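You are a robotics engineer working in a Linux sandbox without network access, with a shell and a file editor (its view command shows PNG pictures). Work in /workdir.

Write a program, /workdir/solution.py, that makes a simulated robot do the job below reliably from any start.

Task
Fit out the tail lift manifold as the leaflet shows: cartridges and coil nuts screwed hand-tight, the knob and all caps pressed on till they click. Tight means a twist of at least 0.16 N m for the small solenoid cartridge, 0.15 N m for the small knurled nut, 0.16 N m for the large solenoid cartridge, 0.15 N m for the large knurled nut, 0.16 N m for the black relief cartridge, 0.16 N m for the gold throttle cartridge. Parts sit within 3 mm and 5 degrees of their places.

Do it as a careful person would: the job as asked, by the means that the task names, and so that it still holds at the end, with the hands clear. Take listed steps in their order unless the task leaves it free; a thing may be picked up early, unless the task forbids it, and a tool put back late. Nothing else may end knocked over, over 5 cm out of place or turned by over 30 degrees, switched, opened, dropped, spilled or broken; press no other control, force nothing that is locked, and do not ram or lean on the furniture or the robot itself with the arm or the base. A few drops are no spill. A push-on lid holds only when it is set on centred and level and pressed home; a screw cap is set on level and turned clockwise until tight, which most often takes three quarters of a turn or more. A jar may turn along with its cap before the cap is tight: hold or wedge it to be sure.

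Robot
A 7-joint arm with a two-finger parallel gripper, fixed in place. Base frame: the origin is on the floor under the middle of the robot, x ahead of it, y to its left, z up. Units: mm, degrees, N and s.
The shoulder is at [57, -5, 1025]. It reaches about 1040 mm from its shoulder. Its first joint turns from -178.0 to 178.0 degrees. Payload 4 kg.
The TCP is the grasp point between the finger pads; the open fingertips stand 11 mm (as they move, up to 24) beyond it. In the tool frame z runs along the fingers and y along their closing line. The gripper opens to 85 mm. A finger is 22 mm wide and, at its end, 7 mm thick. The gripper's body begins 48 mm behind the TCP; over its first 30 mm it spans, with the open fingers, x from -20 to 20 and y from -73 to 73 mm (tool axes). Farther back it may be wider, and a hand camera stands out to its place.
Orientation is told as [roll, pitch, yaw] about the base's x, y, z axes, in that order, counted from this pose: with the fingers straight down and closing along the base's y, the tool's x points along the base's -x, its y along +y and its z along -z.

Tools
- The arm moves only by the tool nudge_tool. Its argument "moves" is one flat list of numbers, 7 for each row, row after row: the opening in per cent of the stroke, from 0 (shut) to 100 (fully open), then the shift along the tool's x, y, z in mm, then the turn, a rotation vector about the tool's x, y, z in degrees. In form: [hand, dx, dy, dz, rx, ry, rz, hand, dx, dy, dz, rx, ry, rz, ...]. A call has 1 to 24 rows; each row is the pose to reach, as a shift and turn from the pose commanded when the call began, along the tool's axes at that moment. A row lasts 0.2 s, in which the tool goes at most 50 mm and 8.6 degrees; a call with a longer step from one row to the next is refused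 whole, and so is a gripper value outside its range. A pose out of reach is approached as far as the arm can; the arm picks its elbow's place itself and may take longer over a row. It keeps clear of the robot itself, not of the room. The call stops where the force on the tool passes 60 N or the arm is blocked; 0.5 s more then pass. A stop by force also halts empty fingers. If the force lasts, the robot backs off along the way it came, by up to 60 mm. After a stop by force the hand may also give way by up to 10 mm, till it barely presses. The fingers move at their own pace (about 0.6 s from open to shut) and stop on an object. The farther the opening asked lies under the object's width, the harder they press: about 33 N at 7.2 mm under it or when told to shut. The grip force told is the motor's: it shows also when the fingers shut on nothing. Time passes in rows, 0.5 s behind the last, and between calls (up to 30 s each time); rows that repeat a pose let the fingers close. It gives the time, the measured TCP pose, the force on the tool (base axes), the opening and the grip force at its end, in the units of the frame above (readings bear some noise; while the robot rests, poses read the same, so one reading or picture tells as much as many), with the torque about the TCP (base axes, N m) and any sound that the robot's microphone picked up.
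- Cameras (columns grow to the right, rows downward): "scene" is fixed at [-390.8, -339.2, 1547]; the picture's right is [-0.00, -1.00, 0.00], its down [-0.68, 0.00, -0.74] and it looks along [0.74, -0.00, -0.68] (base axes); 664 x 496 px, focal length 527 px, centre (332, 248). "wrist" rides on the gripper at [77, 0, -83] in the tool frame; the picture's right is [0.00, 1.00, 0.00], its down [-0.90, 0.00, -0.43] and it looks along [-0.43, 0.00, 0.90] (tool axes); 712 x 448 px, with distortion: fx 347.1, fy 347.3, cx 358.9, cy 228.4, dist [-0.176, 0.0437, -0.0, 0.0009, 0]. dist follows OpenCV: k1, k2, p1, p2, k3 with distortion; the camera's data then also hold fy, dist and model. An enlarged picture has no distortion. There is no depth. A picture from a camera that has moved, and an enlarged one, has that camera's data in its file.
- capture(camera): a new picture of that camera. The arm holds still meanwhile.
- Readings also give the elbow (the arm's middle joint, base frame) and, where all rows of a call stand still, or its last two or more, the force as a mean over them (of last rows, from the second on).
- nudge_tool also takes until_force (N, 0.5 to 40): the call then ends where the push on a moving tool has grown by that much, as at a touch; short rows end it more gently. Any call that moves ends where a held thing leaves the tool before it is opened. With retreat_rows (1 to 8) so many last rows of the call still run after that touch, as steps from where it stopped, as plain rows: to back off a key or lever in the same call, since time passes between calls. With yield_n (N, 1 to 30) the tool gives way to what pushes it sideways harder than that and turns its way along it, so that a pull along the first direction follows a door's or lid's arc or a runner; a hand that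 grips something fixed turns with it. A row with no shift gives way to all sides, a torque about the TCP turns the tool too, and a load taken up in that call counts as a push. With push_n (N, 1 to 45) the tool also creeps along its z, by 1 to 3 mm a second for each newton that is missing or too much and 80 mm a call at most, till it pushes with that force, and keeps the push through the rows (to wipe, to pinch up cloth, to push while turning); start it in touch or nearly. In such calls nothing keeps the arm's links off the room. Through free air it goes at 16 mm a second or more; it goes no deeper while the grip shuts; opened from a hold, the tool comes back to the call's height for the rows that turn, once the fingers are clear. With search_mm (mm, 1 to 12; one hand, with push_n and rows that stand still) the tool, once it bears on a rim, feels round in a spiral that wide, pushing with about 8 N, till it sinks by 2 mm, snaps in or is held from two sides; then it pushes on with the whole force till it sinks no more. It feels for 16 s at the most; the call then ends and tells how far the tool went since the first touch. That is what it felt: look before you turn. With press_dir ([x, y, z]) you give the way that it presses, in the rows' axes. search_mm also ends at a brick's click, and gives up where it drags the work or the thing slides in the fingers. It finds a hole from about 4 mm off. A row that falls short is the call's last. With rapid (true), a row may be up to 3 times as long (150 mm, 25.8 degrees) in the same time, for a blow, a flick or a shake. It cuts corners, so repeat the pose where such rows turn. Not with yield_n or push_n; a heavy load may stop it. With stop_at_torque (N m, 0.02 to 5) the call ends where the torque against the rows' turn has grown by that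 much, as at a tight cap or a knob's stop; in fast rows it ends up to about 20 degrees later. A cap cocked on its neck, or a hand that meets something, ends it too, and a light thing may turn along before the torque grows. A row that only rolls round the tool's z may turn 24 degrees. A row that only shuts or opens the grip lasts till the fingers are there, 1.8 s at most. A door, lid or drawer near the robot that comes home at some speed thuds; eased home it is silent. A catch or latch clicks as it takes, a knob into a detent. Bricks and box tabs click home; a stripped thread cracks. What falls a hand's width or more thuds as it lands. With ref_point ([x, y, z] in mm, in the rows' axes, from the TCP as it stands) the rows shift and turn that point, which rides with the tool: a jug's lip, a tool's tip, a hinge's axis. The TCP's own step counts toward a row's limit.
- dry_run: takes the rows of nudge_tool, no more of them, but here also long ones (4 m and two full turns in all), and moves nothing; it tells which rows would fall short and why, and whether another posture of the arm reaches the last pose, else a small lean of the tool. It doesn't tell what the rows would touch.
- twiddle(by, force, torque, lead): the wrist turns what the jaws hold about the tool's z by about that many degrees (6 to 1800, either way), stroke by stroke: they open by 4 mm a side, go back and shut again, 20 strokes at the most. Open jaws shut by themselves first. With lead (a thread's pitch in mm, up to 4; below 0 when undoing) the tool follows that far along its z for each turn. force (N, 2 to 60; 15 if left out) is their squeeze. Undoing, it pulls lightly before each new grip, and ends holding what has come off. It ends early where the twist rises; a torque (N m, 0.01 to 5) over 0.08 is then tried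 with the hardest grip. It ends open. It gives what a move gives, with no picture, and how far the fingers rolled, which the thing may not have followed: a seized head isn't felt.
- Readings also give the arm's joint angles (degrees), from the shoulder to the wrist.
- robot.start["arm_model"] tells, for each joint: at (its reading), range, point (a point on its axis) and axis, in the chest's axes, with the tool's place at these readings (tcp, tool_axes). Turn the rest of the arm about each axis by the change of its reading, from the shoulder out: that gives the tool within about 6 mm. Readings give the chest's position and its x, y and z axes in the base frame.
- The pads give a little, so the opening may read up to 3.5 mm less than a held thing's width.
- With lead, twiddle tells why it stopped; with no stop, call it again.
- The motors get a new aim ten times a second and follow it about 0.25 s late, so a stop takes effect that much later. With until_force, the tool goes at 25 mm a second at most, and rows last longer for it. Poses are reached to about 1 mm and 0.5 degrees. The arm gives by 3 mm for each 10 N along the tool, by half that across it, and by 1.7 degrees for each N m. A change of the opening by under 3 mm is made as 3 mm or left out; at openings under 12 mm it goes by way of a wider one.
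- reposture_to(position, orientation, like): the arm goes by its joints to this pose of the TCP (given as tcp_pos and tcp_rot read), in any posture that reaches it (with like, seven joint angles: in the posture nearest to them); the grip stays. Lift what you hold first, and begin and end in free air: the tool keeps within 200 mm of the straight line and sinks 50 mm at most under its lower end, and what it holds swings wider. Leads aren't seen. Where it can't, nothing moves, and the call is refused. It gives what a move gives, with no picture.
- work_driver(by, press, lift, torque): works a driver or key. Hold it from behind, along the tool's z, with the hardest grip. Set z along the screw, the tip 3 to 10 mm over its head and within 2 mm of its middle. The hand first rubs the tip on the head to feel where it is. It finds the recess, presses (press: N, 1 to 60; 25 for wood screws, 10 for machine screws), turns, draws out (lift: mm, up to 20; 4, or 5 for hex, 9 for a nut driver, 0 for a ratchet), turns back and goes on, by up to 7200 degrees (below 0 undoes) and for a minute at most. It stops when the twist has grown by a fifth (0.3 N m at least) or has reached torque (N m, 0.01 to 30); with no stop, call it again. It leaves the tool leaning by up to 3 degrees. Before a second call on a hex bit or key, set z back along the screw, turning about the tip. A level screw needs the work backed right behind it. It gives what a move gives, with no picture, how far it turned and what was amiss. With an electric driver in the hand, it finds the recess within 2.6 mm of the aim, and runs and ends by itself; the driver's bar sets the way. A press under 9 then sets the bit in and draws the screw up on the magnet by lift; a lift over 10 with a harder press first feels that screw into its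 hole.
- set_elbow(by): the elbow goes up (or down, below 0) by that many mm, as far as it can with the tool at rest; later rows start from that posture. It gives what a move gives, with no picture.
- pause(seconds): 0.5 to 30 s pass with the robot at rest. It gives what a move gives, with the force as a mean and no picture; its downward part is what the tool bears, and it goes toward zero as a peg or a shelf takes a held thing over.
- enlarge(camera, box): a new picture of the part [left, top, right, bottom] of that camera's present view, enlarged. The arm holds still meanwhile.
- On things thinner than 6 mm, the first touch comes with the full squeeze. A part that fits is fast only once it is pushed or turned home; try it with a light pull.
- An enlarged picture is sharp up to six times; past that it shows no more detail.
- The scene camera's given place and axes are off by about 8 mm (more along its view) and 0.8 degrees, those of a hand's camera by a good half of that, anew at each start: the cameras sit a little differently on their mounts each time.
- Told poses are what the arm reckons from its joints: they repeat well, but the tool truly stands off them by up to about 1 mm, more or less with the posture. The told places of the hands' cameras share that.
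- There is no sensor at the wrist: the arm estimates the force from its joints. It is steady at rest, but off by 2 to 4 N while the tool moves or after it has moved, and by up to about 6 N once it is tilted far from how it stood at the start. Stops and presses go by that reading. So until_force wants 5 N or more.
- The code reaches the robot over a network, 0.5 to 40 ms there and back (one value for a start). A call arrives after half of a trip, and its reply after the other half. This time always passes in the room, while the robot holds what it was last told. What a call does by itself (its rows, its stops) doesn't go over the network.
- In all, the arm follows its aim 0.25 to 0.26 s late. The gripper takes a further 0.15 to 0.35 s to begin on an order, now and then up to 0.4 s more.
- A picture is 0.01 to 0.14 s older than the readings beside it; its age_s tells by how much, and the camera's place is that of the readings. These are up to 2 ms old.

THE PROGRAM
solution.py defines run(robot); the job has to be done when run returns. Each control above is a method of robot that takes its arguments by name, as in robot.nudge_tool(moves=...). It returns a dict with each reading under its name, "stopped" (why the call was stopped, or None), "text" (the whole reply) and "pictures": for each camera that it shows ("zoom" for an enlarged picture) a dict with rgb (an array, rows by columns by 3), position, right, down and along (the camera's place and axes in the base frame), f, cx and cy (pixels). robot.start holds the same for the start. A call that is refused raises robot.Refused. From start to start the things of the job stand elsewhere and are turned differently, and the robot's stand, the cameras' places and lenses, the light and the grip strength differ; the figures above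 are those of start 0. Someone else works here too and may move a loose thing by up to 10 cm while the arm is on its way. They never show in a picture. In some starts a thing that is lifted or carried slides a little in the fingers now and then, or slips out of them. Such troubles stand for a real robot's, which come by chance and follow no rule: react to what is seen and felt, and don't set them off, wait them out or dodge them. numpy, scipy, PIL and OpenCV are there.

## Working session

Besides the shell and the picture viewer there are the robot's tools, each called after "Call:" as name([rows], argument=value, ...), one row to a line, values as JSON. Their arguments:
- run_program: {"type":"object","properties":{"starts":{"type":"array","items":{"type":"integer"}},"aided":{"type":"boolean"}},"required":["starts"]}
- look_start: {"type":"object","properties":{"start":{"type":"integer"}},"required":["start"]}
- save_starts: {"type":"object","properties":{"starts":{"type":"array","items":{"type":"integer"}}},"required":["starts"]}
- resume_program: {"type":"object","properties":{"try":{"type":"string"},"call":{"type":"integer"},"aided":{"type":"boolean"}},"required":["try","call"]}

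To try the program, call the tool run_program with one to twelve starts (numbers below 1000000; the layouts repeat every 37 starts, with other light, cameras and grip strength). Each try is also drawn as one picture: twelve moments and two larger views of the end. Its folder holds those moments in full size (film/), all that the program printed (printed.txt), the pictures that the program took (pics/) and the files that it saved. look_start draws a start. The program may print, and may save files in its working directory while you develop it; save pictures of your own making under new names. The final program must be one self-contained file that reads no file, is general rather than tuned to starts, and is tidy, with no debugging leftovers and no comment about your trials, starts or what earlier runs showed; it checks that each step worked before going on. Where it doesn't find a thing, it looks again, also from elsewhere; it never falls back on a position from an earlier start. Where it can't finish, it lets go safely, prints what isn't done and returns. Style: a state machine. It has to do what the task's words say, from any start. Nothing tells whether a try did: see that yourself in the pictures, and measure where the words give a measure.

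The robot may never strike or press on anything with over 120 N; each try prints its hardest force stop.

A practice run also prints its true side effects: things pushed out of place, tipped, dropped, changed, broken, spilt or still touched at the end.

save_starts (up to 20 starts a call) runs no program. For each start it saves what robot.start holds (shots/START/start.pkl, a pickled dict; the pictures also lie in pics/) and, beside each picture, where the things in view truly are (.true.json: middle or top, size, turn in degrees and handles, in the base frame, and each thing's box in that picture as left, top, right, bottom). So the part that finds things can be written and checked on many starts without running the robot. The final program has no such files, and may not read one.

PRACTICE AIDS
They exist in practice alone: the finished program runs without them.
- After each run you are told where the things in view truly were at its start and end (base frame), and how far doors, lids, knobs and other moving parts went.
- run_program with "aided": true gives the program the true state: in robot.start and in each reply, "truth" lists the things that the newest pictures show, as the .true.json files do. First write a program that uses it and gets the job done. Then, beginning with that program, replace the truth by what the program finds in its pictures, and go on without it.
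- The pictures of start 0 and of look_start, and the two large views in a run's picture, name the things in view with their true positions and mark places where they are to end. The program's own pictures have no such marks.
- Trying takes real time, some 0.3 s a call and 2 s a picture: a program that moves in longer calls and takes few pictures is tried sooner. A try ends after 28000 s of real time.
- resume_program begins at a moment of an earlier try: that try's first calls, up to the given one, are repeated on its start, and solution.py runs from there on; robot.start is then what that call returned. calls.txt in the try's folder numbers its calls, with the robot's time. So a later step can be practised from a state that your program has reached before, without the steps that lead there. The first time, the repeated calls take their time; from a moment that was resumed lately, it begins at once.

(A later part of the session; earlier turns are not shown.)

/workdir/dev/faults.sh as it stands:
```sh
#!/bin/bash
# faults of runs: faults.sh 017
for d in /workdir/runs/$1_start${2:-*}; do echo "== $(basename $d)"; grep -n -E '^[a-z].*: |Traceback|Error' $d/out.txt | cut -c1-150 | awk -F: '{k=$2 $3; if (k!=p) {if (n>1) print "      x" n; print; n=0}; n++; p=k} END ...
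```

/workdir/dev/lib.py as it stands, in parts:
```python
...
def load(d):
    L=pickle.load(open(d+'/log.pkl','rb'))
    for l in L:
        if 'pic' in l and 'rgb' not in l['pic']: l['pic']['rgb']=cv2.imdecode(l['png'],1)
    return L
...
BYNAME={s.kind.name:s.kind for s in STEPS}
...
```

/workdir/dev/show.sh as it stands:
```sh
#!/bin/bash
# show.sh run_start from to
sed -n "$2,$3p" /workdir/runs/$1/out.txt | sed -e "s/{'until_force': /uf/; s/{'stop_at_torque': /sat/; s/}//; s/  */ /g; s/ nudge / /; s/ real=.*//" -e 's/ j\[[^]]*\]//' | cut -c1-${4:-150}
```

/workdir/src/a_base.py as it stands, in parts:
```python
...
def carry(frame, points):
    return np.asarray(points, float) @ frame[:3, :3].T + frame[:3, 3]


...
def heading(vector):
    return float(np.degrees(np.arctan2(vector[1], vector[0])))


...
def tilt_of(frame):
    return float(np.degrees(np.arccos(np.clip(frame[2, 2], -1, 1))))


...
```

```bash
cd /workdir && sed -n 1,330p src/i_job.py
```

```text
# ---------------------------------------------------------------- the job

PATIENCE = 8


class Job:
    """The state machine: each state does a piece of the work, checks it and names the next state."""

    def __init__(self, robot):
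        self.robot, self.arm = robot, Arm(robot)
        self.mount = inverse(self.arm.tcp) @ View(robot.start['pictures']['wrist']).told
        self.fix, self.gains = np.eye(4), np.ones(3)
        self.manifold = self.bench = None
        self.todo, self.skipped, self.faults = list(STEPS), [], 0
        self.part = self.hold = self.move = self.goal = self.here = self.lost = None
        self.held = self.aside = self.proof = False
        self.spare, self.looks = [], 0

    def run(self):
        state = self.locate
        while state:
            try:
                state = state()
            except (Fault, self.robot.Refused) as fault:
                print(f'{self.step if self.bench else "setting up"}: {fault}')
                state = self.recover

    @property
    def step(self):
        return self.todo[0]

    @property
    def lying_about(self):
        """The kinds of all the parts that are not on the manifold or in the hand."""
        kinds = [step.kind for step in STEPS if step not in self.bench.fitted]
        if self.held:
            kinds.remove(self.part.kind)
        return kinds

    # ------------------------------------------------------------ seeing and moving

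    def space(self, without=None):
        return Space(self.arm.chain, self.bench.besides(without) if self.bench else [])

    def view(self, picture=None):
        blocker = Thing(fingers(round(self.arm.width)), self.arm.tcp)
        return View(picture or self.arm.picture(), self.fix, self.gains, [blocker])

    def close_up(self, view, thing, margin=8.):
        """An enlarged picture of a thing that the view shows."""
        pixels = view.project(thing.cloud)
        half = (np.ptp(pixels, axis=0) / 2 + margin * view.scale(thing.middle)) / view.size
        half = view.size * np.clip(half.max(), 1 / 12, 1 / 2)
        centre = np.clip((pixels.min(0) + pixels.max(0)) / 2, half, view.size - half)
        return self.view(self.arm.picture(frame=[int(value) for value in (*(centre - half), *(centre + half))]))

    def go(self, goal):
        """Bring the hand, and what it holds, through free air to a pose."""
        space, arm = self.space(), self.arm
        load = carry(inverse(self.hold.tool), self.part.shape.cloud[::3]) if self.held else None
        path = space.route(arm.tcp, arm.joints, goal, max(arm.width, arm.opening), load)
        if path and arm.follow(paced(path, 235, 8.2) + [goal]):
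            return
        self.check_load()
        if path and 'force' in arm.stopped:
            raise Fault('the hand met something on its way')
        high = [space.raised(tool, max(BENCH + 400 - tool[2, 3], 0)) for tool in (arm.tcp, goal)]
        arm.line(high[0])
        joints = arm.chain.posture(high[1])
        path = joints is not None and arm.reposture(high[1], joints) and space.route(
            arm.tcp, arm.joints, goal, max(arm.width, arm.opening), load)
        if not (path and arm.follow(paced(path, 235, 8.2) + [goal])):
            self.check_load()
            raise Fault('the arm finds no way there')

    def check_load(self):
        if self.held and self.arm.width < self.hold.least - 5:
            self.held, self.part.frame = False, self.arm.tcp @ inverse(self.hold.tool)
            raise self.lose('has slipped out of the fingers')

    def lose(self, how):
        """The fault of a part whose place is no longer known."""
        self.lost, self.bench.loose = self.part, [thing for thing in self.bench.loose if thing is not self.part]
        return Fault(f'the {self.part.kind.name} {how}')

    def look_at(self, point, ways, distance, across=None):
        """A picture of a point from the first of these directions that the arm can take, or None."""
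        space = self.space()
        for way in ways:
            flat = unit(np.cross(UP, point - self.arm.chain.shoulder)) if across is None else across
            for turn in (0, 45, -45, 90, -90, 180) if across is None else (0,):
                right = unit(np.cross(np.cross(way, rot('z', turn) @ -flat), way))
                camera = pose(point + distance * way, np.c_[right, np.cross(-way, right), -way])
                tool = camera @ inverse(self.mount)
                if lowest(tool, FULL) > 50 and self.arm.chain.spans(tool, 10) and space.gap(tool, self.arm.opening) > 15 and (
                        self.arm.chain.posture(tool) is not None):
                    self.go(tool)
                    self.arm.rest()
                    return self.view()
        return None

    def overlook(self, point, across=None, distance=400.):
        """A picture of the bench round a point, from as straight above as the arm can."""
        inward = unit((self.arm.chain.shoulder - point) * (1, 1, 0))
        return self.look_at(point, [unit(UP + inward * slope) for slope in np.arange(0, 1.3, .12)], distance, across)

    def overview(self, rows):
        spots = [(x, y, -HEIGHT) for index, y in enumerate(rows) for x in (-420, -220, 0, 200, 380)[::(-1) ** index]]
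        views = [self.overlook(carry(self.manifold, spot), -self.manifold[:3, 0]) for spot in spots]
        return [view for view in views if view]

    def sighted(self, view):
        """The manifold's pose as this picture has it."""
        others = [thing for thing in self.bench.besides(self.bench.block) if thing is not self.bench.plate]
        if self.held:
            others.append(Thing(self.part.shape, self.arm.tcp @ inverse(self.hold.tool)))
        pivot = self.step.seat(self.manifold, 0)
        block, share = fit(self.bench.block, [view], (1, 1, 1, .05, .05, .1), (2.5, 1.5, 1), others, pivot)
        if share < .3:
            raise Fault('the manifold is not to be seen where it stood')
        return block.frame

    # ------------------------------------------------------------ setting up

    def locate(self):
        """Find the manifold and bring the arm into a plain posture over it."""
        arm, pictures = self.arm, [self.robot.start['pictures'][name] for name in ('scene', 'wrist')]
        arm.grip(FULL)
        for azimuth in (0, -50, 50, -100, 100, None):
            guess = next((frame for frame in (find_manifold(View(p)) for p in pictures) if frame is not None), None)
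            if guess is not None:
                axes = downward(heading(guess[:3, 1]) + 180, 21)
                station = pose(carry(guess, (0, 40, 350)) - axes @ self.mount[:3, 3], axes)
                if self.swing_to(station):
                    self.manifold = find_manifold(View(arm.picture()))
                    if self.manifold is not None:
                        return self.survey
            if azimuth is not None:
                self.swing_to(pose(arm.chain.shoulder + rot('z', azimuth) @ (450, 0, 60), downward(azimuth + 180, 21)))
                pictures = [arm.picture('scene'), arm.picture()]
        print('The manifold is not to be found.')
        return self.finish

    def swing_to(self, tool):
        joints = self.arm.chain.posture(tool)
        arrived = joints is not None and self.arm.reposture(tool, joints)
        self.arm.rest()
        return arrived

    def survey(self):
        """Look over the bench, measure the camera's mount on the manifold and find the parts."""
        self.bench, self.fix, self.gains = None, np.eye(4), np.ones(3)
        views = self.overview((30,))
        self.gains = balance(views)
        views = [view.corrected(self.fix, self.gains) for view in views]
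        self.bench = self.furnish(views)
        near, yaw = [], heading(self.manifold[:3, 1]) + 180
        for x, z, rolls in ((90, 70, (-90, 0, 90)), (0, 135, (130, 0, -130)), (-90, 70, (-90, 0, 90))):
            for roll in rolls:
                tool = pose(carry(self.manifold, (x, -10, z)), downward(yaw + roll))
                if self.arm.chain.spans(tool) and self.arm.chain.posture(tool) is not None:
                    self.go(tool)
                    self.arm.rest()
                    near.append(self.view())
        nipples = [Thing(shape, self.manifold) for shape in NIPPLES]
        self.fix, self.manifold, agreement = calibrate(near, self.manifold, nipples, BENCH + HEIGHT)
        if agreement < .5:
            self.bench = None
            raise Fault('the pictures of the manifold do not agree')
        views, near = ([view.corrected(self.fix, self.gains) for view in group] for group in (views, near))
        self.bench = self.furnish(views)
        self.bench.update(views, self.lying_about)
        if len(self.bench.loose) < len(STEPS):
            self.bench.update(near, self.lying_about)
        return self.choose

    def furnish(self, views):
        leaflet = find_leaflet(views, self.manifold)
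        if leaflet is None:
            leaflet = find_leaflet(self.overview((160,)), self.manifold)
        if leaflet is None:
            self.bench = None
            raise Fault('the leaflet, which the arm has to keep clear of, is not to be found')
        return Bench(self.manifold, leaflet, bench_top(views, self.manifold))

    # ------------------------------------------------------------ fetching a part

    def choose(self):
        if not self.todo:
            return self.finish
        if self.step in self.bench.fitted:
            return self.inspect
        parts = [thing for thing in self.bench.loose if thing.kind is self.step.kind]
        if self.lost or not parts:
            return self.seek
        space, self.aside = self.space(), False
        for self.part in sorted(parts, key=lambda thing: np.linalg.norm(thing.middle - self.arm.tcp[:3, 3])):
            if self.plan(space):
                return self.approach
        return self.make_room

    def seek(self):
        """Look for a missing part: where it was lost, then over all the bench, then round the manifold."""
        lost, self.lost = self.lost, None
        kind = lost.kind if lost else self.step.kind

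        def found(views=()):
            views = [view for view in views if view]
            if views:
                self.bench.update(views, self.lying_about, any_way=True)
            return sum(thing.kind is kind for thing in self.bench.loose) >= self.lying_about.count(kind)

        if found():
            return self.choose
        self.arm.grip(FULL)
        if lost:
            spots = np.r_[lost.middle[:2], BENCH] + circle(70, 0, 2) @ self.manifold[:3, :3].T
            if found([self.overlook(spot, distance=330) for spot in spots]):
                return self.choose
        sides = [(x, y, -HEIGHT) for x, y in ((-180, 0), (-90, -90), (90, -90), (180, 0), (90, 90), (-90, 90))]
        if found(self.overview((30,))) or found(self.overview((-120, 200))) or found(
                [self.overlook(carry(self.manifold, spot), distance=260) for spot in sides]):
            return self.choose
        self.faults += 2
        raise Fault(f'the {kind.name} is not to be found')

    def seats(self, manifold, height):
        spins = (0,) if self.step.kind.family == 'coil' else range(0, 360, 15)
        return [self.step.seat(manifold, height) @ spun(spin) for spin in spins]

    def destination(self, space, hold, least):
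        """The move that sets the part, so held, on its place or else aside on the bench."""
        step = self.step
        if self.aside:
            return space.set_down(hold, self.spare, HOVER, least)
        return space.set_down(hold, self.seats(self.manifold, step.rests), step.meets + 12 - step.rests, least)

    def plan(self, space):
        """Choose how to take the part so that it can also be set down; False where there is no way."""
        after, known = self.space(without=self.part), {}

        def onward(way, hold):
            key = hold if self.part.kind.family == 'coil' or self.aside else way
            if key not in known:
                known[key] = self.destination(after, hold, 1.5)
            return known[key] and known[key].cost

        self.move = space.pick_up(self.part, self.mount, self.spare if self.aside else self.seats(self.manifold, 0), onward)
        return bool(self.move)

    def make_room(self):
        """The part cannot go straight to its place: set it, or else a neighbour of it, aside first."""
        space, wanted, self.aside = self.space(), self.part, True
        for self.part in sorted(self.bench.loose, key=lambda thing: np.linalg.norm(thing.middle - wanted.middle))[:4]:
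            if np.linalg.norm(self.part.middle - wanted.middle) < 130:
                for tilt in self.part.kind.stable:
                    self.spare = self.spare_poses(tilt)
                    if self.plan(space):
                        return self.approach
        self.part = wanted
        raise self.lose('lies where the hand cannot get at it')

    def spare_poses(self, tilt):
        """Poses for the part on a free spot of the bench within easy reach."""
        spots = carry(self.manifold, list(product(range(-500, 501, 20), range(-300, 301, 20), (10 - HEIGHT,))))
        outward = spots - self.arm.chain.shoulder
        room = np.minimum(self.space(without=self.part).tree.query(spots)[0], -1.3 * beyond(self.bench.top, spots))
        best = (np.minimum(room, 110) - np.maximum(abs(np.hypot(*outward[:, :2].T) - 540) - 70, 0) / 2
                - np.linalg.norm(spots - self.part.middle, axis=1) / 40 - 200 * (self.bench.level_at(spots) > BENCH)).argmax()
        turns = range(0, 360, 15) if tilt == 0 else heading(outward[best]) + np.arange(90, 271, 30)
        frames = [self.part.kind.resting(*spots[best, :2], BENCH, tilt, turn).frame for turn in turns]
        if tilt == 90 and self.part.kind.family != 'coil':
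            frames = [frame @ spun(spin) for frame in frames for spin in range(0, 360, 30)]
        return frames

    def approach(self):
        """Hover over the part and see whether it is still where, and what, it was taken for."""
        part, arm, move = self.part, self.arm, self.move
        if part.kind.family == 'cap' and not part.sure:
            return self.examine
        arm.opening = min(move.opening + 30, FULL)
        self.go(move.above(HOVER))
        arm.rest()
        view, before = self.view(), part.frame
        self.bench.update([view], self.lying_about)
        if part not in self.bench.loose:
            raise self.lose('is no longer there')
        others = self.bench.besides(part)
        rough = Thing(part.kind.core, part.frame, part.kind)
        part.frame = resolve(rough, [Chart(view, self.bench.top, others)], others)[0].frame
        closer, share = settle(part, [self.close_up(view, part)], others, (2, 1, .7))
        if share < .3:
            raise self.lose('is not what lies there')
        part.frame = closer.frame
        tool, space = part.frame @ move.hold.tool, self.space()
        lift = max(FLOOR - lowest(tool, move.hold.width), 0)
        move.tool = shifted(tool, lift * UP)
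        if abs(untwist(inverse(before) @ part.frame)[3:]).max() < 5 and lift < 1.5 and space.entry(
                move.tool, (move.opening,), HOVER, .3):
            return self.take
        self.looks += 1
        if self.looks > 4:
            raise Fault(f'the pose of the {part.kind.name} stays unclear')
        return self.approach if self.plan(space) else self.choose

    def examine(self):
        """See which end of a cap is the open one."""
        part = self.part
        others, axis = self.bench.besides(part), part.frame[:3, 2]
        if 45 < tilt_of(part.frame) < 135:
            ways = [unit(UP + slope * side * rot('z', turn) @ axis)
                    for slope in (.8, .55) for turn in (0, 25, -25) for side in (1, -1)]
        else:
            ways = [unit(UP + point) for radius in (.01, .3, .6) for point in circle(radius, 0, 6)]
        rims = carry(part.frame, np.r_[circle(part.kind.girth, 0), circle(part.kind.girth, part.kind.length)])
        ways.sort(key=lambda way: np.any([t.shape.hides(t.frame, part.middle + 200 * way, rims) for t in others], 0).sum() // 4)
        view = self.look_at(part.middle, ways, 200)
        if view:
            self.bench.update([view], self.lying_about)
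        if not view or part not in self.bench.loose:
            raise self.lose('is not to be seen')
        view = self.close_up(view, part)
        part.frame = settle(part, [view], others, (2, 1))[0].frame
        if (hollow(view, part, others) > .5) != (carry(inverse(part.frame), view.eye)[2] < 0):
            part.frame = flipped(part).frame
        part.sure = True
        return self.choose
```

```bash
cd /workdir && sed -n 331,640p src/i_job.py
```

```text
    def take(self):
        """Go down round the part, shut the fingers on it and lift it."""
        part, arm, move = self.part, self.arm, self.move
        arm.grip(move.opening)
        if not (arm.follow(paced([arm.aim, move.above(HOVER - 1), move.above(36)], 100, 8))
                and arm.line(move.above(3), 25, until_force=8)):
            raise self.lose('has something in its way')
        seen, share = settle(part, [self.view()], self.bench.besides(part), (2, 1))
        if share < .3:
            raise self.lose('is not between the fingers')
        shift = ((seen.middle - part.middle) * (1, 1, 0)).clip(-2, 2)
        arm.line(shifted(move.tool, shift), 10, hold=1, until_force=7)
        arm.grip(0)
        self.hold = Hold(inverse(shifted(part.frame, shift)) @ arm.tcp, move.hold.least, move.hold.width)
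        if not (self.hold.fits(arm.width) and arm.line(shifted(arm.aim, 8 * upward(move.tool)), 25, until_force=20)):
            arm.grip(move.opening)
            raise self.lose('does not come up with the fingers')
        self.bench.loose.remove(part)
        self.held = True
        arm.line(move.above(HOVER), 120)
        self.check_load()
        return self.carry_over

    def measure_hold(self, view):
        """See how the part now sits in the fingers; False where it is not to be made out."""
        tcp, kind = self.arm.tcp, self.part.kind
        guess = Thing(kind.shape, tcp @ inverse(self.hold.tool), kind)
        close, pivot = self.close_up(view, guess, 12), tcp @ pose((0, 0, tip(self.hold.width) - 6))
        best = (guess, 0)
        for reach, spread in ((1.5, 1), (4, 3), (9, 6)):
            seen, _ = fit(guess, [close], (spread, .7, spread, .3, 1.5 * spread, .3), (reach, reach / 2, 1), (), pivot)
            if kind.family in ('coil', 'cartridge'):
                seen, _ = fit(seen, [close], (.1, .1, .1, 0, 0, 5), (2, 1), (), seen.frame)
            best = max(best, fit(seen, [close], (.7, .5, .7, .3, 1, .3), (.6, .4), (), pivot), key=lambda result: result[1])
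            if best[1] > .7:
                break
        if best[1] > .35:
            self.hold = Hold(inverse(best[0].frame) @ tcp, self.hold.least, self.hold.width)
        return best[1] > .35

    def carry_over(self):
        """Carry the part over its place and line it up there by eye."""
        arm, space = self.arm, self.space()
        self.move = self.destination(space, self.hold, -.5)
        if not self.move:
            raise Fault('the part cannot be set down as it is held')
        self.go(shifted(self.move.tool, (HOVER / 2 if self.aside else self.step.meets + 14 - self.step.rests) * UP))
        arm.rest()
        self.check_load()
        view, self.goal = self.view(), self.move.tool @ inverse(self.hold.tool)
        measured = self.measure_hold(view)
        if self.aside:
            return self.put_aside
        if not measured:
            raise Fault('the part is not to be made out in the fingers')
        if space.gap(self.goal @ self.hold.tool, self.hold.width) < -.5:
            raise Fault('the part has slid too far in the fingers')
        self.here = self.sighted(view)
        self.goal = self.here @ inverse(self.manifold) @ self.goal
        return self.set_on

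    def put_aside(self):
        """Lower the part till it touches the bench, and let it go."""
        arm, tool = self.arm, self.goal @ self.hold.tool
        if arm.line(shifted(tool, 6 * UP), 20, until_force=7):
            arm.line(shifted(tool, -14 * UP), 7, until_force=6)
        self.check_load()
        self.part.frame = self.goal
        self.let_go(self.move.opening, HOVER)
        self.bench.loose.append(self.part)
        self.faults += .5
        return self.choose

    def let_go(self, opening, rise):
        arm = self.arm
        arm.grip(opening)
        self.held = False
        start, way = arm.aim, upward(arm.aim)
        arm.follow(paced([start, shifted(start, 15 * way)], 50, 8)
                   + paced([shifted(start, 15 * way), shifted(start, max(rise, 20) * way)], 150, 8))

    # ------------------------------------------------------------ fitting it

    def height(self):
        """How high over the block the lower end of the part between the fingers is."""
        return (inverse(self.here) @ self.arm.tcp @ inverse(self.hold.tool))[2, 3]

    def set_on(self):
        """Lower the part on to its place; where it lands on a rim, feel for the way in."""
        arm, step = self.arm, self.step
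        is_cap = step.kind.family == 'cap'
        down = step.rests + (7 if is_cap else 2)

        def tool_at(height):
            return shifted(self.goal @ self.hold.tool, (height - step.rests) * UP)

        arm.clicked = False
        arm.line(tool_at(step.meets + 4), 40, hold=1)
        arm.line(tool_at(step.rests - 2.5), 10, until_force=7)
        for _ in range(2):
            self.check_load()
            if self.height() > down:
                arm.feel(3, 10)
        self.check_load()
        if self.height() > (down if is_cap or step.twist else step.meets - 12):
            arm.line(shifted(arm.aim, (step.meets + 14 - self.height()) * UP), 40)
            self.check_load()
            self.faults += 1
            if self.faults % 3:
                return self.carry_over
            raise Fault('the part does not go on')
        if is_cap and not arm.clicked:
            arm.line(tool_at(step.rests - 6), 6, until_force=16)
        height = max(self.height(), step.home)
        self.proof = arm.clicked if is_cap else not step.twist and height < down
        self.bench.fitted[step] = Thing(step.kind.shape, shifted(
            self.manifold @ inverse(self.here) @ self.goal, (height - step.rests) * UP), step.kind)
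        self.let_go(self.move.opening, step.kind.length + height - arm.tcp[2, 3] + self.here[2, 3] + 45)
        return self.screw if step.twist else self.press if is_cap and not self.proof else self.inspect

    def press(self):
        """Press the part with the shut fingertips till it clicks."""
        arm, step, part = self.arm, self.step, self.bench.fitted[self.step]
        top = Hold(pose((0, 0, step.kind.length + tip(0)), downward(0)), 0, 0)
        move = self.space(without=part).set_down(top, self.seats(self.manifold, step.home), 40, 0)
        if not move:
            raise Fault('the hand cannot get at the part to press it')
        proud = part.frame[2, 3] - self.manifold[2, 3] - step.home
        self.go(shifted(move.tool, (proud + 30) * UP))
        arm.grip(0)
        arm.clicked = False
        if arm.line(shifted(move.tool, (proud + 4) * UP), 25, until_force=8):
            arm.line(shifted(move.tool, -14 * UP), 6, until_force=min(34 + 3 * self.faults, 40))
        self.proof |= arm.clicked
        arm.line(shifted(arm.aim, 45 * UP), 100)
        return self.inspect

    def straddle(self, part, band, leans, shortest, longest):
        """Bring the open fingers down round a band of a part on its place.

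        Gives the opening and the angle through which the hand is free to turn clockwise from there."""
        arm, step, space = self.arm, self.step, self.space(without=part)
        low, high, least, sided = band
        width, seat = least * (1.155 if sided else 1), step.seat(self.manifold, step.home)
        opening, reach = width + 9, min(high - low - 3, 24)
        for lean in leans:
            tool = pose((0, 0, high - reach + abs(lean) / 6.3), downward(0, lean)) @ pose((0, 0, -tip(width)))
            self.hold = Hold(tool, least, width)
            first, last = space.arc(seat, self.hold, opening, longest)
            if last - first >= shortest and hand_gap(tool, width + 4, part.shape.cloud) > .5:
                break
        else:
            raise Fault('the hand has no room to turn the part')

        def tool_at(manifold, rise):
            return step.seat(manifold, part.frame[2, 3] - self.manifold[2, 3] + rise) @ spun(last) @ self.hold.tool

        arm.opening = opening + 20
        self.go(tool_at(self.manifold, step.kind.length - high + reach + 12))
        arm.rest()
        self.here = self.sighted(self.view())
        arm.grip(opening)
        if not (arm.line(tool_at(self.here, reach + 4), 40)
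                and arm.line(tool_at(self.here, 0), 15, hold=1, until_force=8)):
            raise Fault('the fingers met something on the way down')
        return opening, last - first

    def leave(self, part, opening):
        """Note how far down the part has come, and take the fingers off it."""
        step = self.step
        part.frame = step.seat(self.manifold, max(self.height(), step.home))
        self.let_go(opening, step.kind.length - self.hold.tool[2, 3] + 40)

    def screw(self):
        """Run the part down its thread, by its stem where it has a long one."""
        step, part = self.step, self.bench.fitted[self.step]
        opening, _ = self.straddle(part, step.kind.bands[-1] if step.kind.length > 100 else step.kind.head, (0,), 120, 240)
        down = False
        for _ in range(5):
            left = self.height() - step.home + 2
            if not down and left > .3:
                down = self.arm.twiddle(360 * left / LEAD, .2)
        self.leave(part, opening)
        return self.tighten if down else self.inspect

    def tighten(self):
        """Turn the part by its head, in slow strokes, till two in a row are stopped by the twist."""
        arm, step, part = self.arm, self.step, self.bench.fitted[self.step]
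        opening, stroke = self.straddle(part, step.kind.head, (0, 25, -25, 32, -32), 40, 80)
        seat, start, stops = step.seat(self.here, 0), arm.aim, 0
        while stops < 2 and self.height() > step.home - 2:
            arm.grip(0)
            if not self.hold.fits(arm.width):
                break
            arm.wind(seat, -stroke, 2.5, -LEAD * stroke / 360, stop_at_torque=step.twist)
            stops = stops + 1 if 'torque' in arm.stopped else 0
            angle = -heading((arm.tcp[:3, :3] @ start[:3, :3].T)[:, 0])
            arm.grip(opening)
            if stops < 2:
                start = shifted(start, -LEAD * angle / 360 * UP)
                arm.wind(seat, max(angle, 1), 24, 0)
                arm.line(start, 20)
        self.proof = stops == 2
        self.leave(part, opening)
        return self.inspect

    def gauge(self, part, view):
        """How far a picture shows the part off its home, as a shift and a turn; None where it does not show it."""
        step, others = self.step, self.bench.besides(part)
        home = step.seat(self.sighted(view), step.home)
        proud = part.frame[2, 3] - self.manifold[2, 3] - step.home
        guesses = [Thing(part.shape, home @ pose((0, 0, lift)) @ spun(spin), part.kind)
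                   for lift in {0, 3, 6, 10, round(proud)}
                   for spin in {'cartridge': (0, 20, 40), 'coil': (0, -12, 12)}.get(part.kind.family, (0,))]
        close = self.close_up(view, Thing(part.shape, shifted(home, proud / 2 * UP)), 10 + abs(proud) / 2)
        seen, share = max((fit(guess, [close], (.4, .4, 1.5, 1, 1, 5), (2, 1, .6), others, guess.frame) for guess in guesses),
                          key=lambda result: result[1] - (result[0].frame[2, 3] - home[2, 3]) / 200)
        if share < .55:
            return None
        offset = inverse(home) @ seen.frame
        part.frame = step.seat(self.manifold, step.home) @ offset
        return np.r_[offset[:3, 3], tilt_of(offset), heading(offset[:3, 0]) * (part.kind.family == 'coil')]

    def inspect(self):
        """See that the part sits home, from the side where there is doubt; if it does not, work on it again."""
        step, part = self.step, self.bench.fitted[self.step]
        family = part.kind.family

        def seated(offset):
            return offset is not None and (abs(offset) < (2, 2, 2, 4, 3.5)).all()

        self.arm.grip(FULL if self.space().gap(self.arm.tcp, FULL) > 5 else self.arm.opening)
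        offset = self.gauge(part, self.view())
        if not (seated(offset) and self.proof):
            ways = [self.manifold[:3, :3] @ unit(rot('z', turn) @ (0, -slope, 1))
                    for slope in (1, .6, .3) for turn in (0, 30, -30, 60, -60)]
            view = self.look_at(part.middle, ways[::-1] if family == 'coil' else ways, 190)
            offset = self.gauge(part, view) if view else offset
        if (seated(offset) and family in ('spacer', 'coil')
                or self.proof and (offset is None or seated(offset) or self.faults > PATIENCE / 2)):
            self.todo.pop(0)
            self.faults = self.looks = 0
            return self.choose
        self.faults += 1
        if self.faults > PATIENCE:
            raise Fault('the part does not go home')
        if offset is not None and step.twist and (self.proof or offset[2] < step.rests - step.home - 1.5):
            return self.screw if offset[2] > 1 else self.tighten
        if offset is not None and family == 'cap' and (self.proof or offset[3] < 6 and self.faults < 3):
            return self.press
        self.part = self.bench.fitted.pop(step)
        if offset is None:
            raise self.lose('is not on its place')
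        part.sure = True
        self.bench.loose.append(part)
        return self.choose

    # ------------------------------------------------------------ trouble, and the end

    def recover(self):
        """Get clear after a fault and try again; give up a place after too many."""
        self.faults, self.looks = self.faults + 1, 0
        if self.held:
            return self.unload
        if self.faults > PATIENCE:
            if not self.bench:
                return self.finish
            self.skipped += [step for step in self.todo if step.place == self.step.place]
            self.todo, self.faults = [step for step in self.todo if step not in self.skipped], 0
        self.rise(max(70 - lowest(self.arm.tcp, self.arm.width), 30))
        return self.choose if self.bench else self.locate

    def rise(self, height):
        self.arm.line(self.space().raised(self.arm.aim, height), 80)

    def unload(self):
        """Find a spot on the bench for a part that cannot go to its place as it is held."""
        space, self.aside = self.space(), True
        for lift, tilt in product((0, 5, 12), self.part.kind.stable) if self.faults <= PATIENCE + 2 else ():
            self.spare = [shifted(frame, lift * UP) for frame in self.spare_poses(tilt)]
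            if self.destination(space, self.hold, -.5):
                return self.carry_over
        self.arm.line(shifted(self.arm.aim, (BENCH - self.arm.aim[2, 3]) * UP), 12, until_force=6)
        self.part.frame = self.arm.tcp @ inverse(self.hold.tool)
        self.let_go(self.hold.width + 10, HOVER)
        raise self.lose('had to be put down where it was')

    def finish(self):
        """Take the hand clear and tell what is left undone."""
        self.rise(100)
        for step in self.skipped + self.todo:
            print(f'Not done: {step}')


def run(robot):
    Job(robot).run()
```

```bash
cd /workdir && dev/faults.sh 017 | head -80; grep -n "left the tool" runs/017*/out.txt | cut -c1-220
```

```text
== 017_start0
102:yellow port cap at A1: the yellow port cap is not between the fingers
      x3
559:black relief cartridge at RV: the black relief cartridge is no longer there
      x2
737:large solenoid cartridge at SV2: the large solenoid cartridge is no longer there
896:large coil spacer at SV2: the large coil spacer is no longer there
1011:large valve coil at SV2: the pose of the large valve coil stays unclear
      x9
== 017_start1
102:yellow port cap at A1: the yellow port cap is not between the fingers
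334:blue port cap at T: the blue port cap has slipped out of the fingers
409:blue port cap at T: the blue port cap is not to be found
      x3
568:gold throttle cartridge at FC: the gold throttle cartridge has slipped out of the fingers
1008:small valve coil at SV1: the small valve coil has slipped out of the fingers
1083:small valve coil at SV1: the small valve coil is not to be found
      x3
== 017_start2
404:black relief cartridge at RV: the black relief cartridge is no longer there
553:small solenoid cartridge at SV1: the part has slid too far in the fingers
622:small solenoid cartridge at SV1: the small solenoid cartridge is no longer there
810:large coil spacer at SV2: the large coil spacer is no longer there
1170:green throttle knob at FC: the green throttle knob is no longer there
== 017_start3
331:gold throttle cartridge at FC: the gold throttle cartridge is no longer there
      x2
370:gold throttle cartridge at FC: the gold throttle cartridge is not between the fingers
396:gold throttle cartridge at FC: the gold throttle cartridge is no longer there
      x2
439:gold throttle cartridge at FC: the gold throttle cartridge has slipped out of the fingers
465:gold throttle cartridge at FC: the gold throttle cartridge is no longer there
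551:black relief cartridge at RV: the black relief cartridge is no longer there
1198:orange tamper cap at RV: the orange tamper cap is no longer there
1268:green throttle knob at FC: the green throttle knob is not between the fingers
      x9
== 017_start4
64:red port cap at P: the red port cap is not between the fingers
138:yellow port cap at A1: the yellow port cap is not between the fingers
      x4
514:gold throttle cartridge at FC: the large solenoid cartridge does not come up with the fingers
      x7
745:gold throttle cartridge at FC: the gold throttle cartridge lies where the hand cannot get at it
763:black relief cartridge at RV: the black relief cartridge is no longer there
980:small solenoid cartridge at SV1: the pose of the small solenoid cartridge stays unclear
1106:large solenoid cartridge at SV2: the large solenoid cartridge lies where the hand cannot get at it
      x6
1277:large solenoid cartridge at SV2: the large solenoid cartridge is no longer there
1391:large coil spacer at SV2: the large coil spacer lies where the hand cannot get at it
1514:large valve coil at SV2: the pose of the large valve coil stays unclear
      x9
== 017_start6
807:large valve coil at SV2: the pose of the large valve coil stays unclear
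      x9
1197:orange tamper cap at RV: the orange tamper cap is not between the fingers
runs/017_start1/out.txt:333:    c223 322s nudge n9  p[120.13 -34.51  73.7 ] w0.0 F[ 1.   0.1 -0.3] T0.08 j[-47  40  13  81 -10  60 -28] STOP 8: the held thing left the tool 
runs/017_start1/out.txt:567:    c437 610s nudge n5  p[-427.74 -170.05   27.4 ] w0.0 F[ 1.5  0.2 -0.9] T0.01 j[  3  58  30  66 -57  80 -53] STOP 5: the held thing left the tool 
runs/017_start1/out.txt:1007:    c743 1426s nudge n10  p[-68.85 -45.95 122.6 ] w0.0 F[ 0.9  0.4 -0.4] T0.1 j[-32  36   3  78  -2  66  34] STOP 5: the held thing left the tool ['heard: thud']
runs/017_start3/out.txt:438:    c279 441s nudge n5  p[-162.76  -74.83   28.6 ] w0.0 F[ 1.2  0.9 -0.6] T-0.23 j[-45  38 -34 108  60  36  98] STOP 5: the held thing left the tool 
```

```bash
cd /workdir && dev/show.sh 017_start1 318 338 190; echo; dev/show.sh 017_start1 555 570 190; echo; dev/show.sh 017_start1 995 1010 190; echo; dev/show.sh 017_start2 535 556 190; cat runs/017_start1/calls.txt | sed -n 220,226p | cut -c1-300
```

```text
 c212 309s pause n0 p[294.5 -86.81 26.8 ] w74.4 F[-1.1 0.9 0. ] T0.01 
 pic 64
 pic 65
 fit settle/approach [-0.2 0.02 0.41 0. 0. 0. ] share 1.00
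TAKE blue port cap at T t=309
 c215 311s n1 p[294.5 -86.81 26.7 ] w44.4 F[-1.2 0.9 0. ] T0.01 
 c216 312s n4 p[294.5 -88.08 -3.8 ] w44.4 F[0.4 0.8 0.5] T-0.02 
 c217 314s n7 uf8 p[294.5 -87.8 -36.7] w44.4 F[0.4 0.5 0.4] T0.19 
 pic 66
 fit settle/take [ 0.14 0.25 -0.64 0. 0. 0. ] share 1.00
 c219 315s n3 uf7 p[294.29 -88.01 -39.7 ] w44.4 F[-0.2 -0.2 0.8] T0.22 
 c220 317s n1 p[294.5 -88.08 -39.7 ] w28.0 F[ 0. 0.1 -0.6] T0.12 
 c221 318s n2 uf20 p[294.64 -87.94 -31.4 ] w28.0 F[ 0.6 0.1 -1.9] T-0.09 
 c222 320s n5 p[294.71 -87.87 26.5 ] w28.0 F[-0.1 0.1 -2. ] T-0.03 
CARRY_OVER blue port cap at T t=320
 c223 322s n9 p[120.13 -34.51 73.7 ] w0.0 F[ 1. 0.1 -0.3] T0.08 STOP 8: the held thing left the tool 
blue port cap at T: the blue port cap has slipped out of the fingers
RECOVER blue port cap at T t=322
 c224 323s n4 p[119.85 -33.94 103.4 ] w0.0 F[ 1.4 0.1 -0.3] T-0.08 
CHOOSE blue port cap at T t=323
SEEK blue port cap at T t=323

 pic 132
 pic 133
 fit settle/approach [ 0.95 -0.39 0.4 0. -1.1 0.62] share 0.93
TAKE gold throttle cartridge at FC t=599
 c430 601s n1 p[-426.05 -167.92 28.1 ] w47.2 F[ 0. 0. -0.5] T0.05 
 c431 603s n4 p[-426.97 -169.69 -3.3 ] w47.2 F[ 0.4 -0.1 0.5] T-0.04 
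 c432 605s n7 uf8 p[-427.32 -170.33 -36.2 ] w47.2 F[ 0.7 -0.3 1.5] T0.16 
 pic 134
 fit settle/take [-0.9 0.13 0.13 -0. 0.08 -0.14] share 0.81
 c434 606s n3 uf7 p[-427.6 -171.04 -39.2 ] w47.2 F[0.3 0. 1.2] T0.12 
 c435 608s n1 p[-427.88 -170.9 -38.6 ] w31.2 F[ 0.4 -0.2 1.1] T0.14 
 c436 608s n2 uf20 p[-428.24 -170.83 -31. ] w31.2 F[ 0.4 -0.4 -2.5] T-0.04 
 c437 610s n5 p[-427.74 -170.05 27.4 ] w0.0 F[ 1.5 0.2 -0.9] T0.01 STOP 5: the held thing left the tool 
gold throttle cartridge at FC: the gold throttle cartridge has slipped out of the fingers
RECOVER gold throttle cartridge at FC t=610
 c438 611s n4 p[-427.39 -170.26 57.6 ] w0.0 F[-0.1 0.1 -1.4] T-0.09 

 fit settle/approach [-0.22 -0.19 0.05 0. 0. -0.05] share 0.92
TAKE small valve coil at SV1 t=1413
 c735 1415s n1 p[ -36.63 -145.29 39.5 ] w52.4 F[ 0.4 0.8 -0.8] T-0.06 
 c736 1417s n4 p[ -34.58 -145.64 9. ] w52.4 F[-0.2 1.3 0.9] T-0.03 
 c737 1419s n7 uf8 p[ -34.51 -146.13 -23.7 ] w52.4 F[ 1.3 0. -0.9] T-0.02 
 pic 199
 fit settle/take [0.59 0.32 0.19 0. 0. 0.5 ] share 0.83
 c739 1420s n3 uf7 p[ -35.71 -145.64 -26.5 ] w52.4 F[ 0.9 0.6 -0.6] T-0.07 
 c740 1422s n1 p[ -35.71 -145.64 -26.4 ] w35.6 F[ 1.3 0.5 -0.6] T-0.07 
 c741 1423s n2 uf20 p[ -35.43 -145.5 -19.1 ] w35.6 F[ 1.6 0.3 -3.9] T-0.08 
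 c742 1424s n5 p[ -34.3 -145.64 39.5 ] w35.6 F[ 1.2 -0.2 -2.6] T0.01 
CARRY_OVER small valve coil at SV1 t=1424
 c743 1426s n10 p[-68.85 -45.95 122.6 ] w0.0 F[ 0.9 0.4 -0.4] T0.1 STOP 5: the held thing left the tool ['heard: thud']
small valve coil at SV1: the small valve coil has slipped out of the fingers
RECOVER small valve coil at SV1 t=1426
 c744 1427s n4 p[-68.85 -45.81 153.4 ] w0.0 F[-0.7 1.9 -0.8] T-0.07 ['heard: thud']

 pic 98
 fit settle/take [ 0.13 0.26 0.42 -0. -0.19 -0.21] share 0.68
 c362 680s n3 uf7 p[-416.77 -85.3 -36.4 ] w47.1 F[-0.2 1.9 0.1] T0.09 
 c363 682s n1 p[-416.91 -85.3 -36.2 ] w31.2 F[-0.1 1.4 2.6] T0.05 
 c364 682s n2 uf20 p[-416.77 -85.73 -28.9 ] w31.2 F[-0.5 2.3 -3.3] T0.0 
 c365 684s n5 p[-417.13 -85.66 29.3 ] w31.2 F[-0.9 2.5 -2.7] T0.01 
CARRY_OVER small solenoid cartridge at SV1 t=684
 c366 690s n24 p[-127.3 24.23 107.8 ] w31.2 F[-1. 2.7 -5.1] T0.24 
 c367 691s n3 p[-125.88 25.36 67.8 ] w31.2 F[-0.4 2.9 -4.5] T0.28 
 c368 692s pause n0 p[-125.88 25.36 68.2 ] w31.2 F[-0.4 2.8 -4.4] T0.28 
 pic 99
 pic 100
 fit measure_hold/carry_over [-0.02 0.84 0.37 0. -1.99 0.01] share 0.68
 fit measure_hold/carry_over [ 0. -0.07 -0. 0. 0. 0.57] share 0.67
 fit measure_hold/carry_over [ 0.49 0.06 -0.2 -0.02 -0.52 0.08] share 0.68
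 fit measure_hold/carry_over [ 1.28 1.36 -1.24 0.03 -2.29 0.13] share 0.76
 fit measure_hold/carry_over [ 0. -0.04 0.02 -0. -0. -0.16] share 0.78
 fit measure_hold/carry_over [ 0.34 -0.04 -0.32 0.04 0.02 0.07] share 0.75
small solenoid cartridge at SV1: the part has slid too far in the fingers
RECOVER small solenoid cartridge at SV1 t=692
UNLOAD small solenoid cartridge at SV1 t=692
CARRY_OVER small solenoid cartridge at SV1 t=692
220 317.3 s nudge_tool
221 318.2 s nudge_tool
222 319.8 s nudge_tool
223 322.1 s nudge_tool
224 323.4 s nudge_tool
225 324.9 s nudge_tool
226 327.1 s nudge_tool
```

```bash
cd /workdir && export OMP_NUM_THREADS=1 OPENBLAS_NUM_THREADS=1; dev/show.sh 017_start0 975 1012 150; dev/show.sh 017_start6 770 790 150
```

```text
 pic 162
 fit sighted/gauge [-0.16 0.14 0.15 0.08 0.03 0.02] share 0.96
 pic 163
 gauge [0.08 0.65 0.66 0.72 1.2 ] proof True
CHOOSE large valve coil at SV2 t=1378
 plan large valve coil at [ -91.99 -131.34 -43.5 ] tilt 0 tooltilt 0 phi 0 tip [ 0. 0. 22.75] w 46 open 62 cost 4.4 aside False
APPROACH large valve coil at SV2 t=1378
 c638 1384s n12 p[ -85.86 -132.89 42.9 ] w85.2 F[ 0.3 -1.4 1. ] T-0.01 
 c639 1386s pause n0 p[ -85.93 -132.82 42.8 ] w85.2 F[ 0.4 -1.6 1. ] T0.0 
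 pic 164
 pic 165
 fit settle/approach [-0.15 -0.22 0.28 0. 0. -0.7 ] share 0.70
APPROACH large valve coil at SV2 t=1386
 c642 1392s n21 p[ -85.65 -133.1 42.2 ] w85.2 F[-1.2 1.1 0.9] T0.06 
 c643 1393s pause n0 p[ -85.72 -133.03 42.3 ] w85.2 F[-1.2 0.9 0.7] T0.06 
 pic 166
 pic 167
 fit settle/approach [-0.14 -0.02 0.66 0. 0. -0.63] share 0.84
APPROACH large valve coil at SV2 t=1393
 c646 1400s n22 p[ -87.42 -133.18 43.4 ] w85.2 F[-1. -0.1 0.4] T-0.1 
 c647 1401s pause n0 p[ -87.35 -133.25 43.3 ] w85.2 F[-0.9 0. 0.5] T-0.11 
 pic 168
 pic 169
 fit settle/approach [-0.07 -0.22 0.24 0. 0. -0.38] share 0.68
APPROACH large valve coil at SV2 t=1401
 c650 1408s n22 p[ -86.43 -133.46 42.6 ] w85.2 F[-0.3 0.3 -0.2] T-0.03 
 c651 1409s pause n0 p[ -86.43 -133.32 42.7 ] w85.2 F[-0.3 0.2 -0.1] T-0.05 
 pic 170
 pic 171
 fit settle/approach [-0.17 0.08 0.59 0. 0. -0.34] share 0.84
APPROACH large valve coil at SV2 t=1409
 c654 1416s n24 p[ -86.29 -133.03 43.3 ] w85.2 F[-1.2 1.6 -0.2] T0.0 
 c655 1417s pause n0 p[ -86.36 -133.1 43.1 ] w85.2 F[-1.4 1.4 -0.3] T0.0 
 pic 172
 pic 173
 fit settle/approach [ 0.1 -0.11 0.36 0. 0. 1.35] share 0.64
large valve coil at SV2: the pose of the large valve coil stays unclear
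RECOVER large valve coil at SV2 t=1417
 fit sighted/gauge [-0.28 0.23 -0.93 0.01 0.06 0.02] share 0.99
 pic 131
 gauge [-0.26 0.49 1.05 0.53 0.04] proof True
CHOOSE large valve coil at SV2 t=1168
 plan large valve coil at [-349.5 -178.19 -43.27] tilt 0 tooltilt 0 phi 0 tip [ 0. 0. 15.33] w 46 open 62 cost 4.2 aside False
APPROACH large valve coil at SV2 t=1168
 c528 1173s n11 p[-344.62 -177.01 33.5 ] w85.0 F[-0.1 -0.8 0.8] T0.15 
 c529 1174s pause n0 p[-344.55 -177.08 33.9 ] w85.0 F[ 0.1 -0.5 1. ] T0.14 
 pic 132
 pic 133
 fit settle/approach [ 0.33 -0.01 0.63 0. 0. 0.35] share 0.72
APPROACH large valve coil at SV2 t=1174
 c532 1181s n24 p[-344.05 -177.3 42.7 ] w85.0 F[ 0.6 -0.9 -0.4] T0.04 
 c533 1182s n2 p[-343.84 -176.94 42.8 ] w85.0 F[ 0.9 -0.3 -0.7] T0.06 
 c534 1183s pause n0 p[-343.77 -177.01 42.8 ] w85.0 F[ 0.8 -0.6 -0.7] T0.04 
 pic 134
 pic 135
 fit settle/approach [-0.12 0.15 0.53 0. 0. 0.07] share 0.81
APPROACH large valve coil at SV2 t=1183
 c537 1190s n24 p[-343.91 -176.87 36.1 ] w85.0 F[-0.2 -0.6 2.2] T0.11 
 c538 1191s pause n0 p[-344.12 -176.94 36.3 ] w85.0 F[-0.3 -0.7 2.3] T0.13 
```

```bash
cd /workdir && export OMP_NUM_THREADS=1 OPENBLAS_NUM_THREADS=1; T=1 W=480 python dev/pics.py tmp/a.png 017_start0:164,165,167 017_start6:132,133,135
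```

```text
164 large valve coil belief [ 424.13 -181.66  764.5 ] [([424.0, -181.0, 765.0], -57.0, 0)]
165 large valve coil belief [ 413.93 -186.49  764.35] [([424.0, -181.0, 765.0], -57.0, 0)]
167 large valve coil belief [ 422.61 -179.62  764.87] [([424.0, -181.0, 765.0], -57.0, 0)]
132 large valve coil belief [468.22  -1.01 764.73] [([468.0, -2.0, 765.0], -35.0, 0)]
133 large valve coil belief [460.38  -8.92 764.58] [([468.0, -2.0, 765.0], -35.0, 0)]
135 large valve coil belief [469.91  -2.53 765.02] [([468.0, -2.0, 765.0], -35.0, 0)]
```

View /workdir/tmp/a.png

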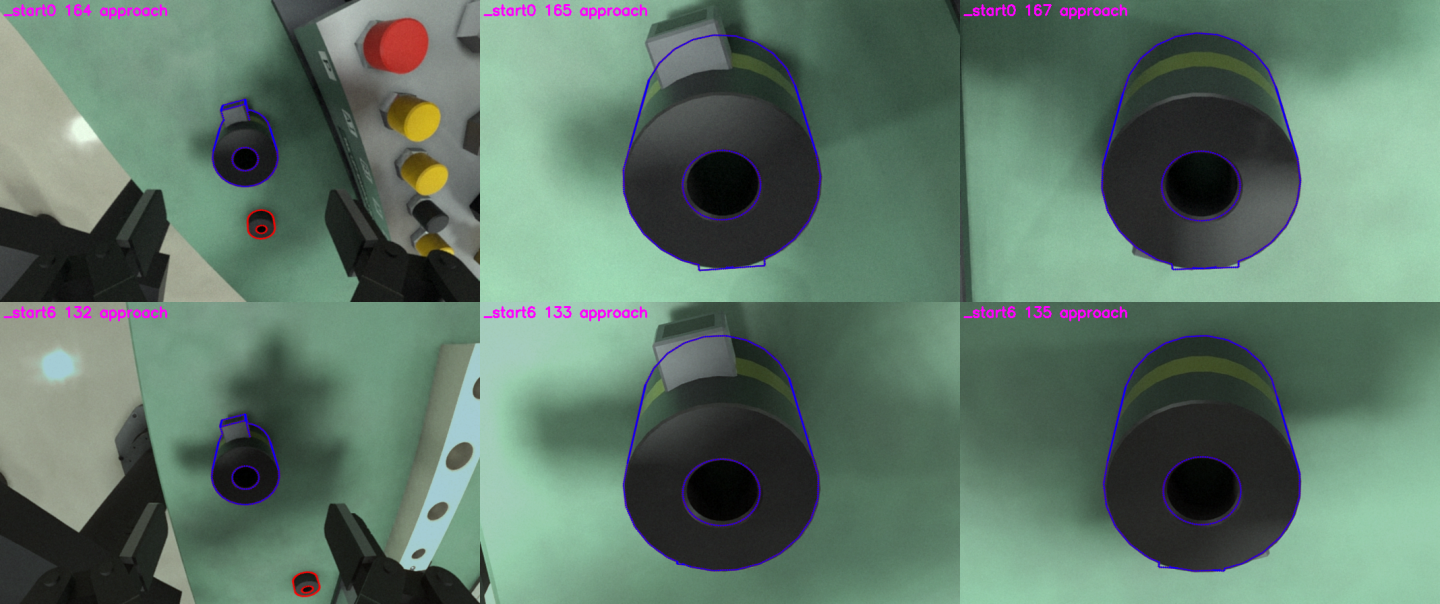

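```bash
cd /workdir && export OMP_NUM_THREADS=1 OPENBLAS_NUM_THREADS=1; cat > tmp/nl.py <<'E'
exec(open('/workdir/dev/lib.py').read())
import re
for d in sorted(glob.glob('/workdir/runs/%s_start*'%sys.argv[1])):
    L=load(d); pic=None
    for line in open(d+'/out.txt'):
        m=re.match(r'\s+pic (\d+)',line)
        if m: pic=int(m.group(1))
        if 'no longer there' in line:
            l=L[pic]; k=BYNAME[l['part'][0]]; c=carry(l['part'][1],k.shape.middle)
            tr=[(np.array(t['centre'])-c,t['yaw'],t['tilt']) for t in l['truth'] or [] if t['name']==k.name]
            print(d[-10:],pic,k.name,'tilt %.0f head %.0f'%(tilt_of(l['part'][1]),heading(l['part'][1][:3,2])),tr)
E
python tmp/nl.py 017
```

```text
017_start0 103 black relief cartridge tilt 81 head 97 [(array([0.33, 0.09, 4.85]), -173.0, 80)]
017_start0 106 black relief cartridge tilt 81 head 97 [(array([0.54, 0.26, 5.17]), -173.0, 80)]
017_start0 127 large solenoid cartridge tilt 91 head -19 [(array([-0.77,  4.2 ,  2.57]), 60.0, 93)]
017_start0 149 large coil spacer tilt 0 head 0 [(array([-3.51, -5.2 , -0.03]), -66.0, 0)]
017_start2 77 black relief cartridge tilt 81 head -73 [(array([-6.17, -6.35,  5.81]), 15.0, 80)]
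017_start2 110 small solenoid cartridge tilt 90 head 100 [(array([-0.35, -2.25, -0.5 ]), -170.0, 90)]
017_start2 136 large coil spacer tilt 0 head 0 [(array([-3.63, -2.33, -0.14]), -137.0, 0)]
017_start2 194 green throttle knob tilt 0 head 0 [(array([-4.02, -6.  ,  0.08]), 52.0, 0)]
017_start3 66 gold throttle cartridge tilt 68 head -52 [(array([-3.81,  4.95,  6.58]), 38.0, 71)]
017_start3 67 gold throttle cartridge tilt 74 head -53 [(array([ 1.19, -0.58,  7.64]), 38.0, 71)]
017_start3 77 gold throttle cartridge tilt 68 head -52 [(array([-3.73,  4.72,  6.49]), 38.0, 71)]
017_start3 78 gold throttle cartridge tilt 74 head -53 [(array([ 1.01, -0.36,  7.84]), 38.0, 71)]
017_start3 88 gold throttle cartridge tilt 77 head -64 [(array([-1.95,  3.75,  7.58]), 8.0, 79)]
017_start3 98 black relief cartridge tilt 80 head 29 [(array([ 0.67, -2.97,  2.74]), 117.0, 80)]
017_start3 196 orange tamper cap tilt 90 head 164 [(array([0.45, 4.85, 0.1 ]), 71.0, 89)]
017_start4 143 black relief cartridge tilt 78 head 92 [(array([ 4.18, -3.14,  5.77]), -178.0, 80)]
017_start4 223 large solenoid cartridge tilt 90 head 64 [(array([10.81,  3.52, -0.  ]), 157.0, 90)]
```

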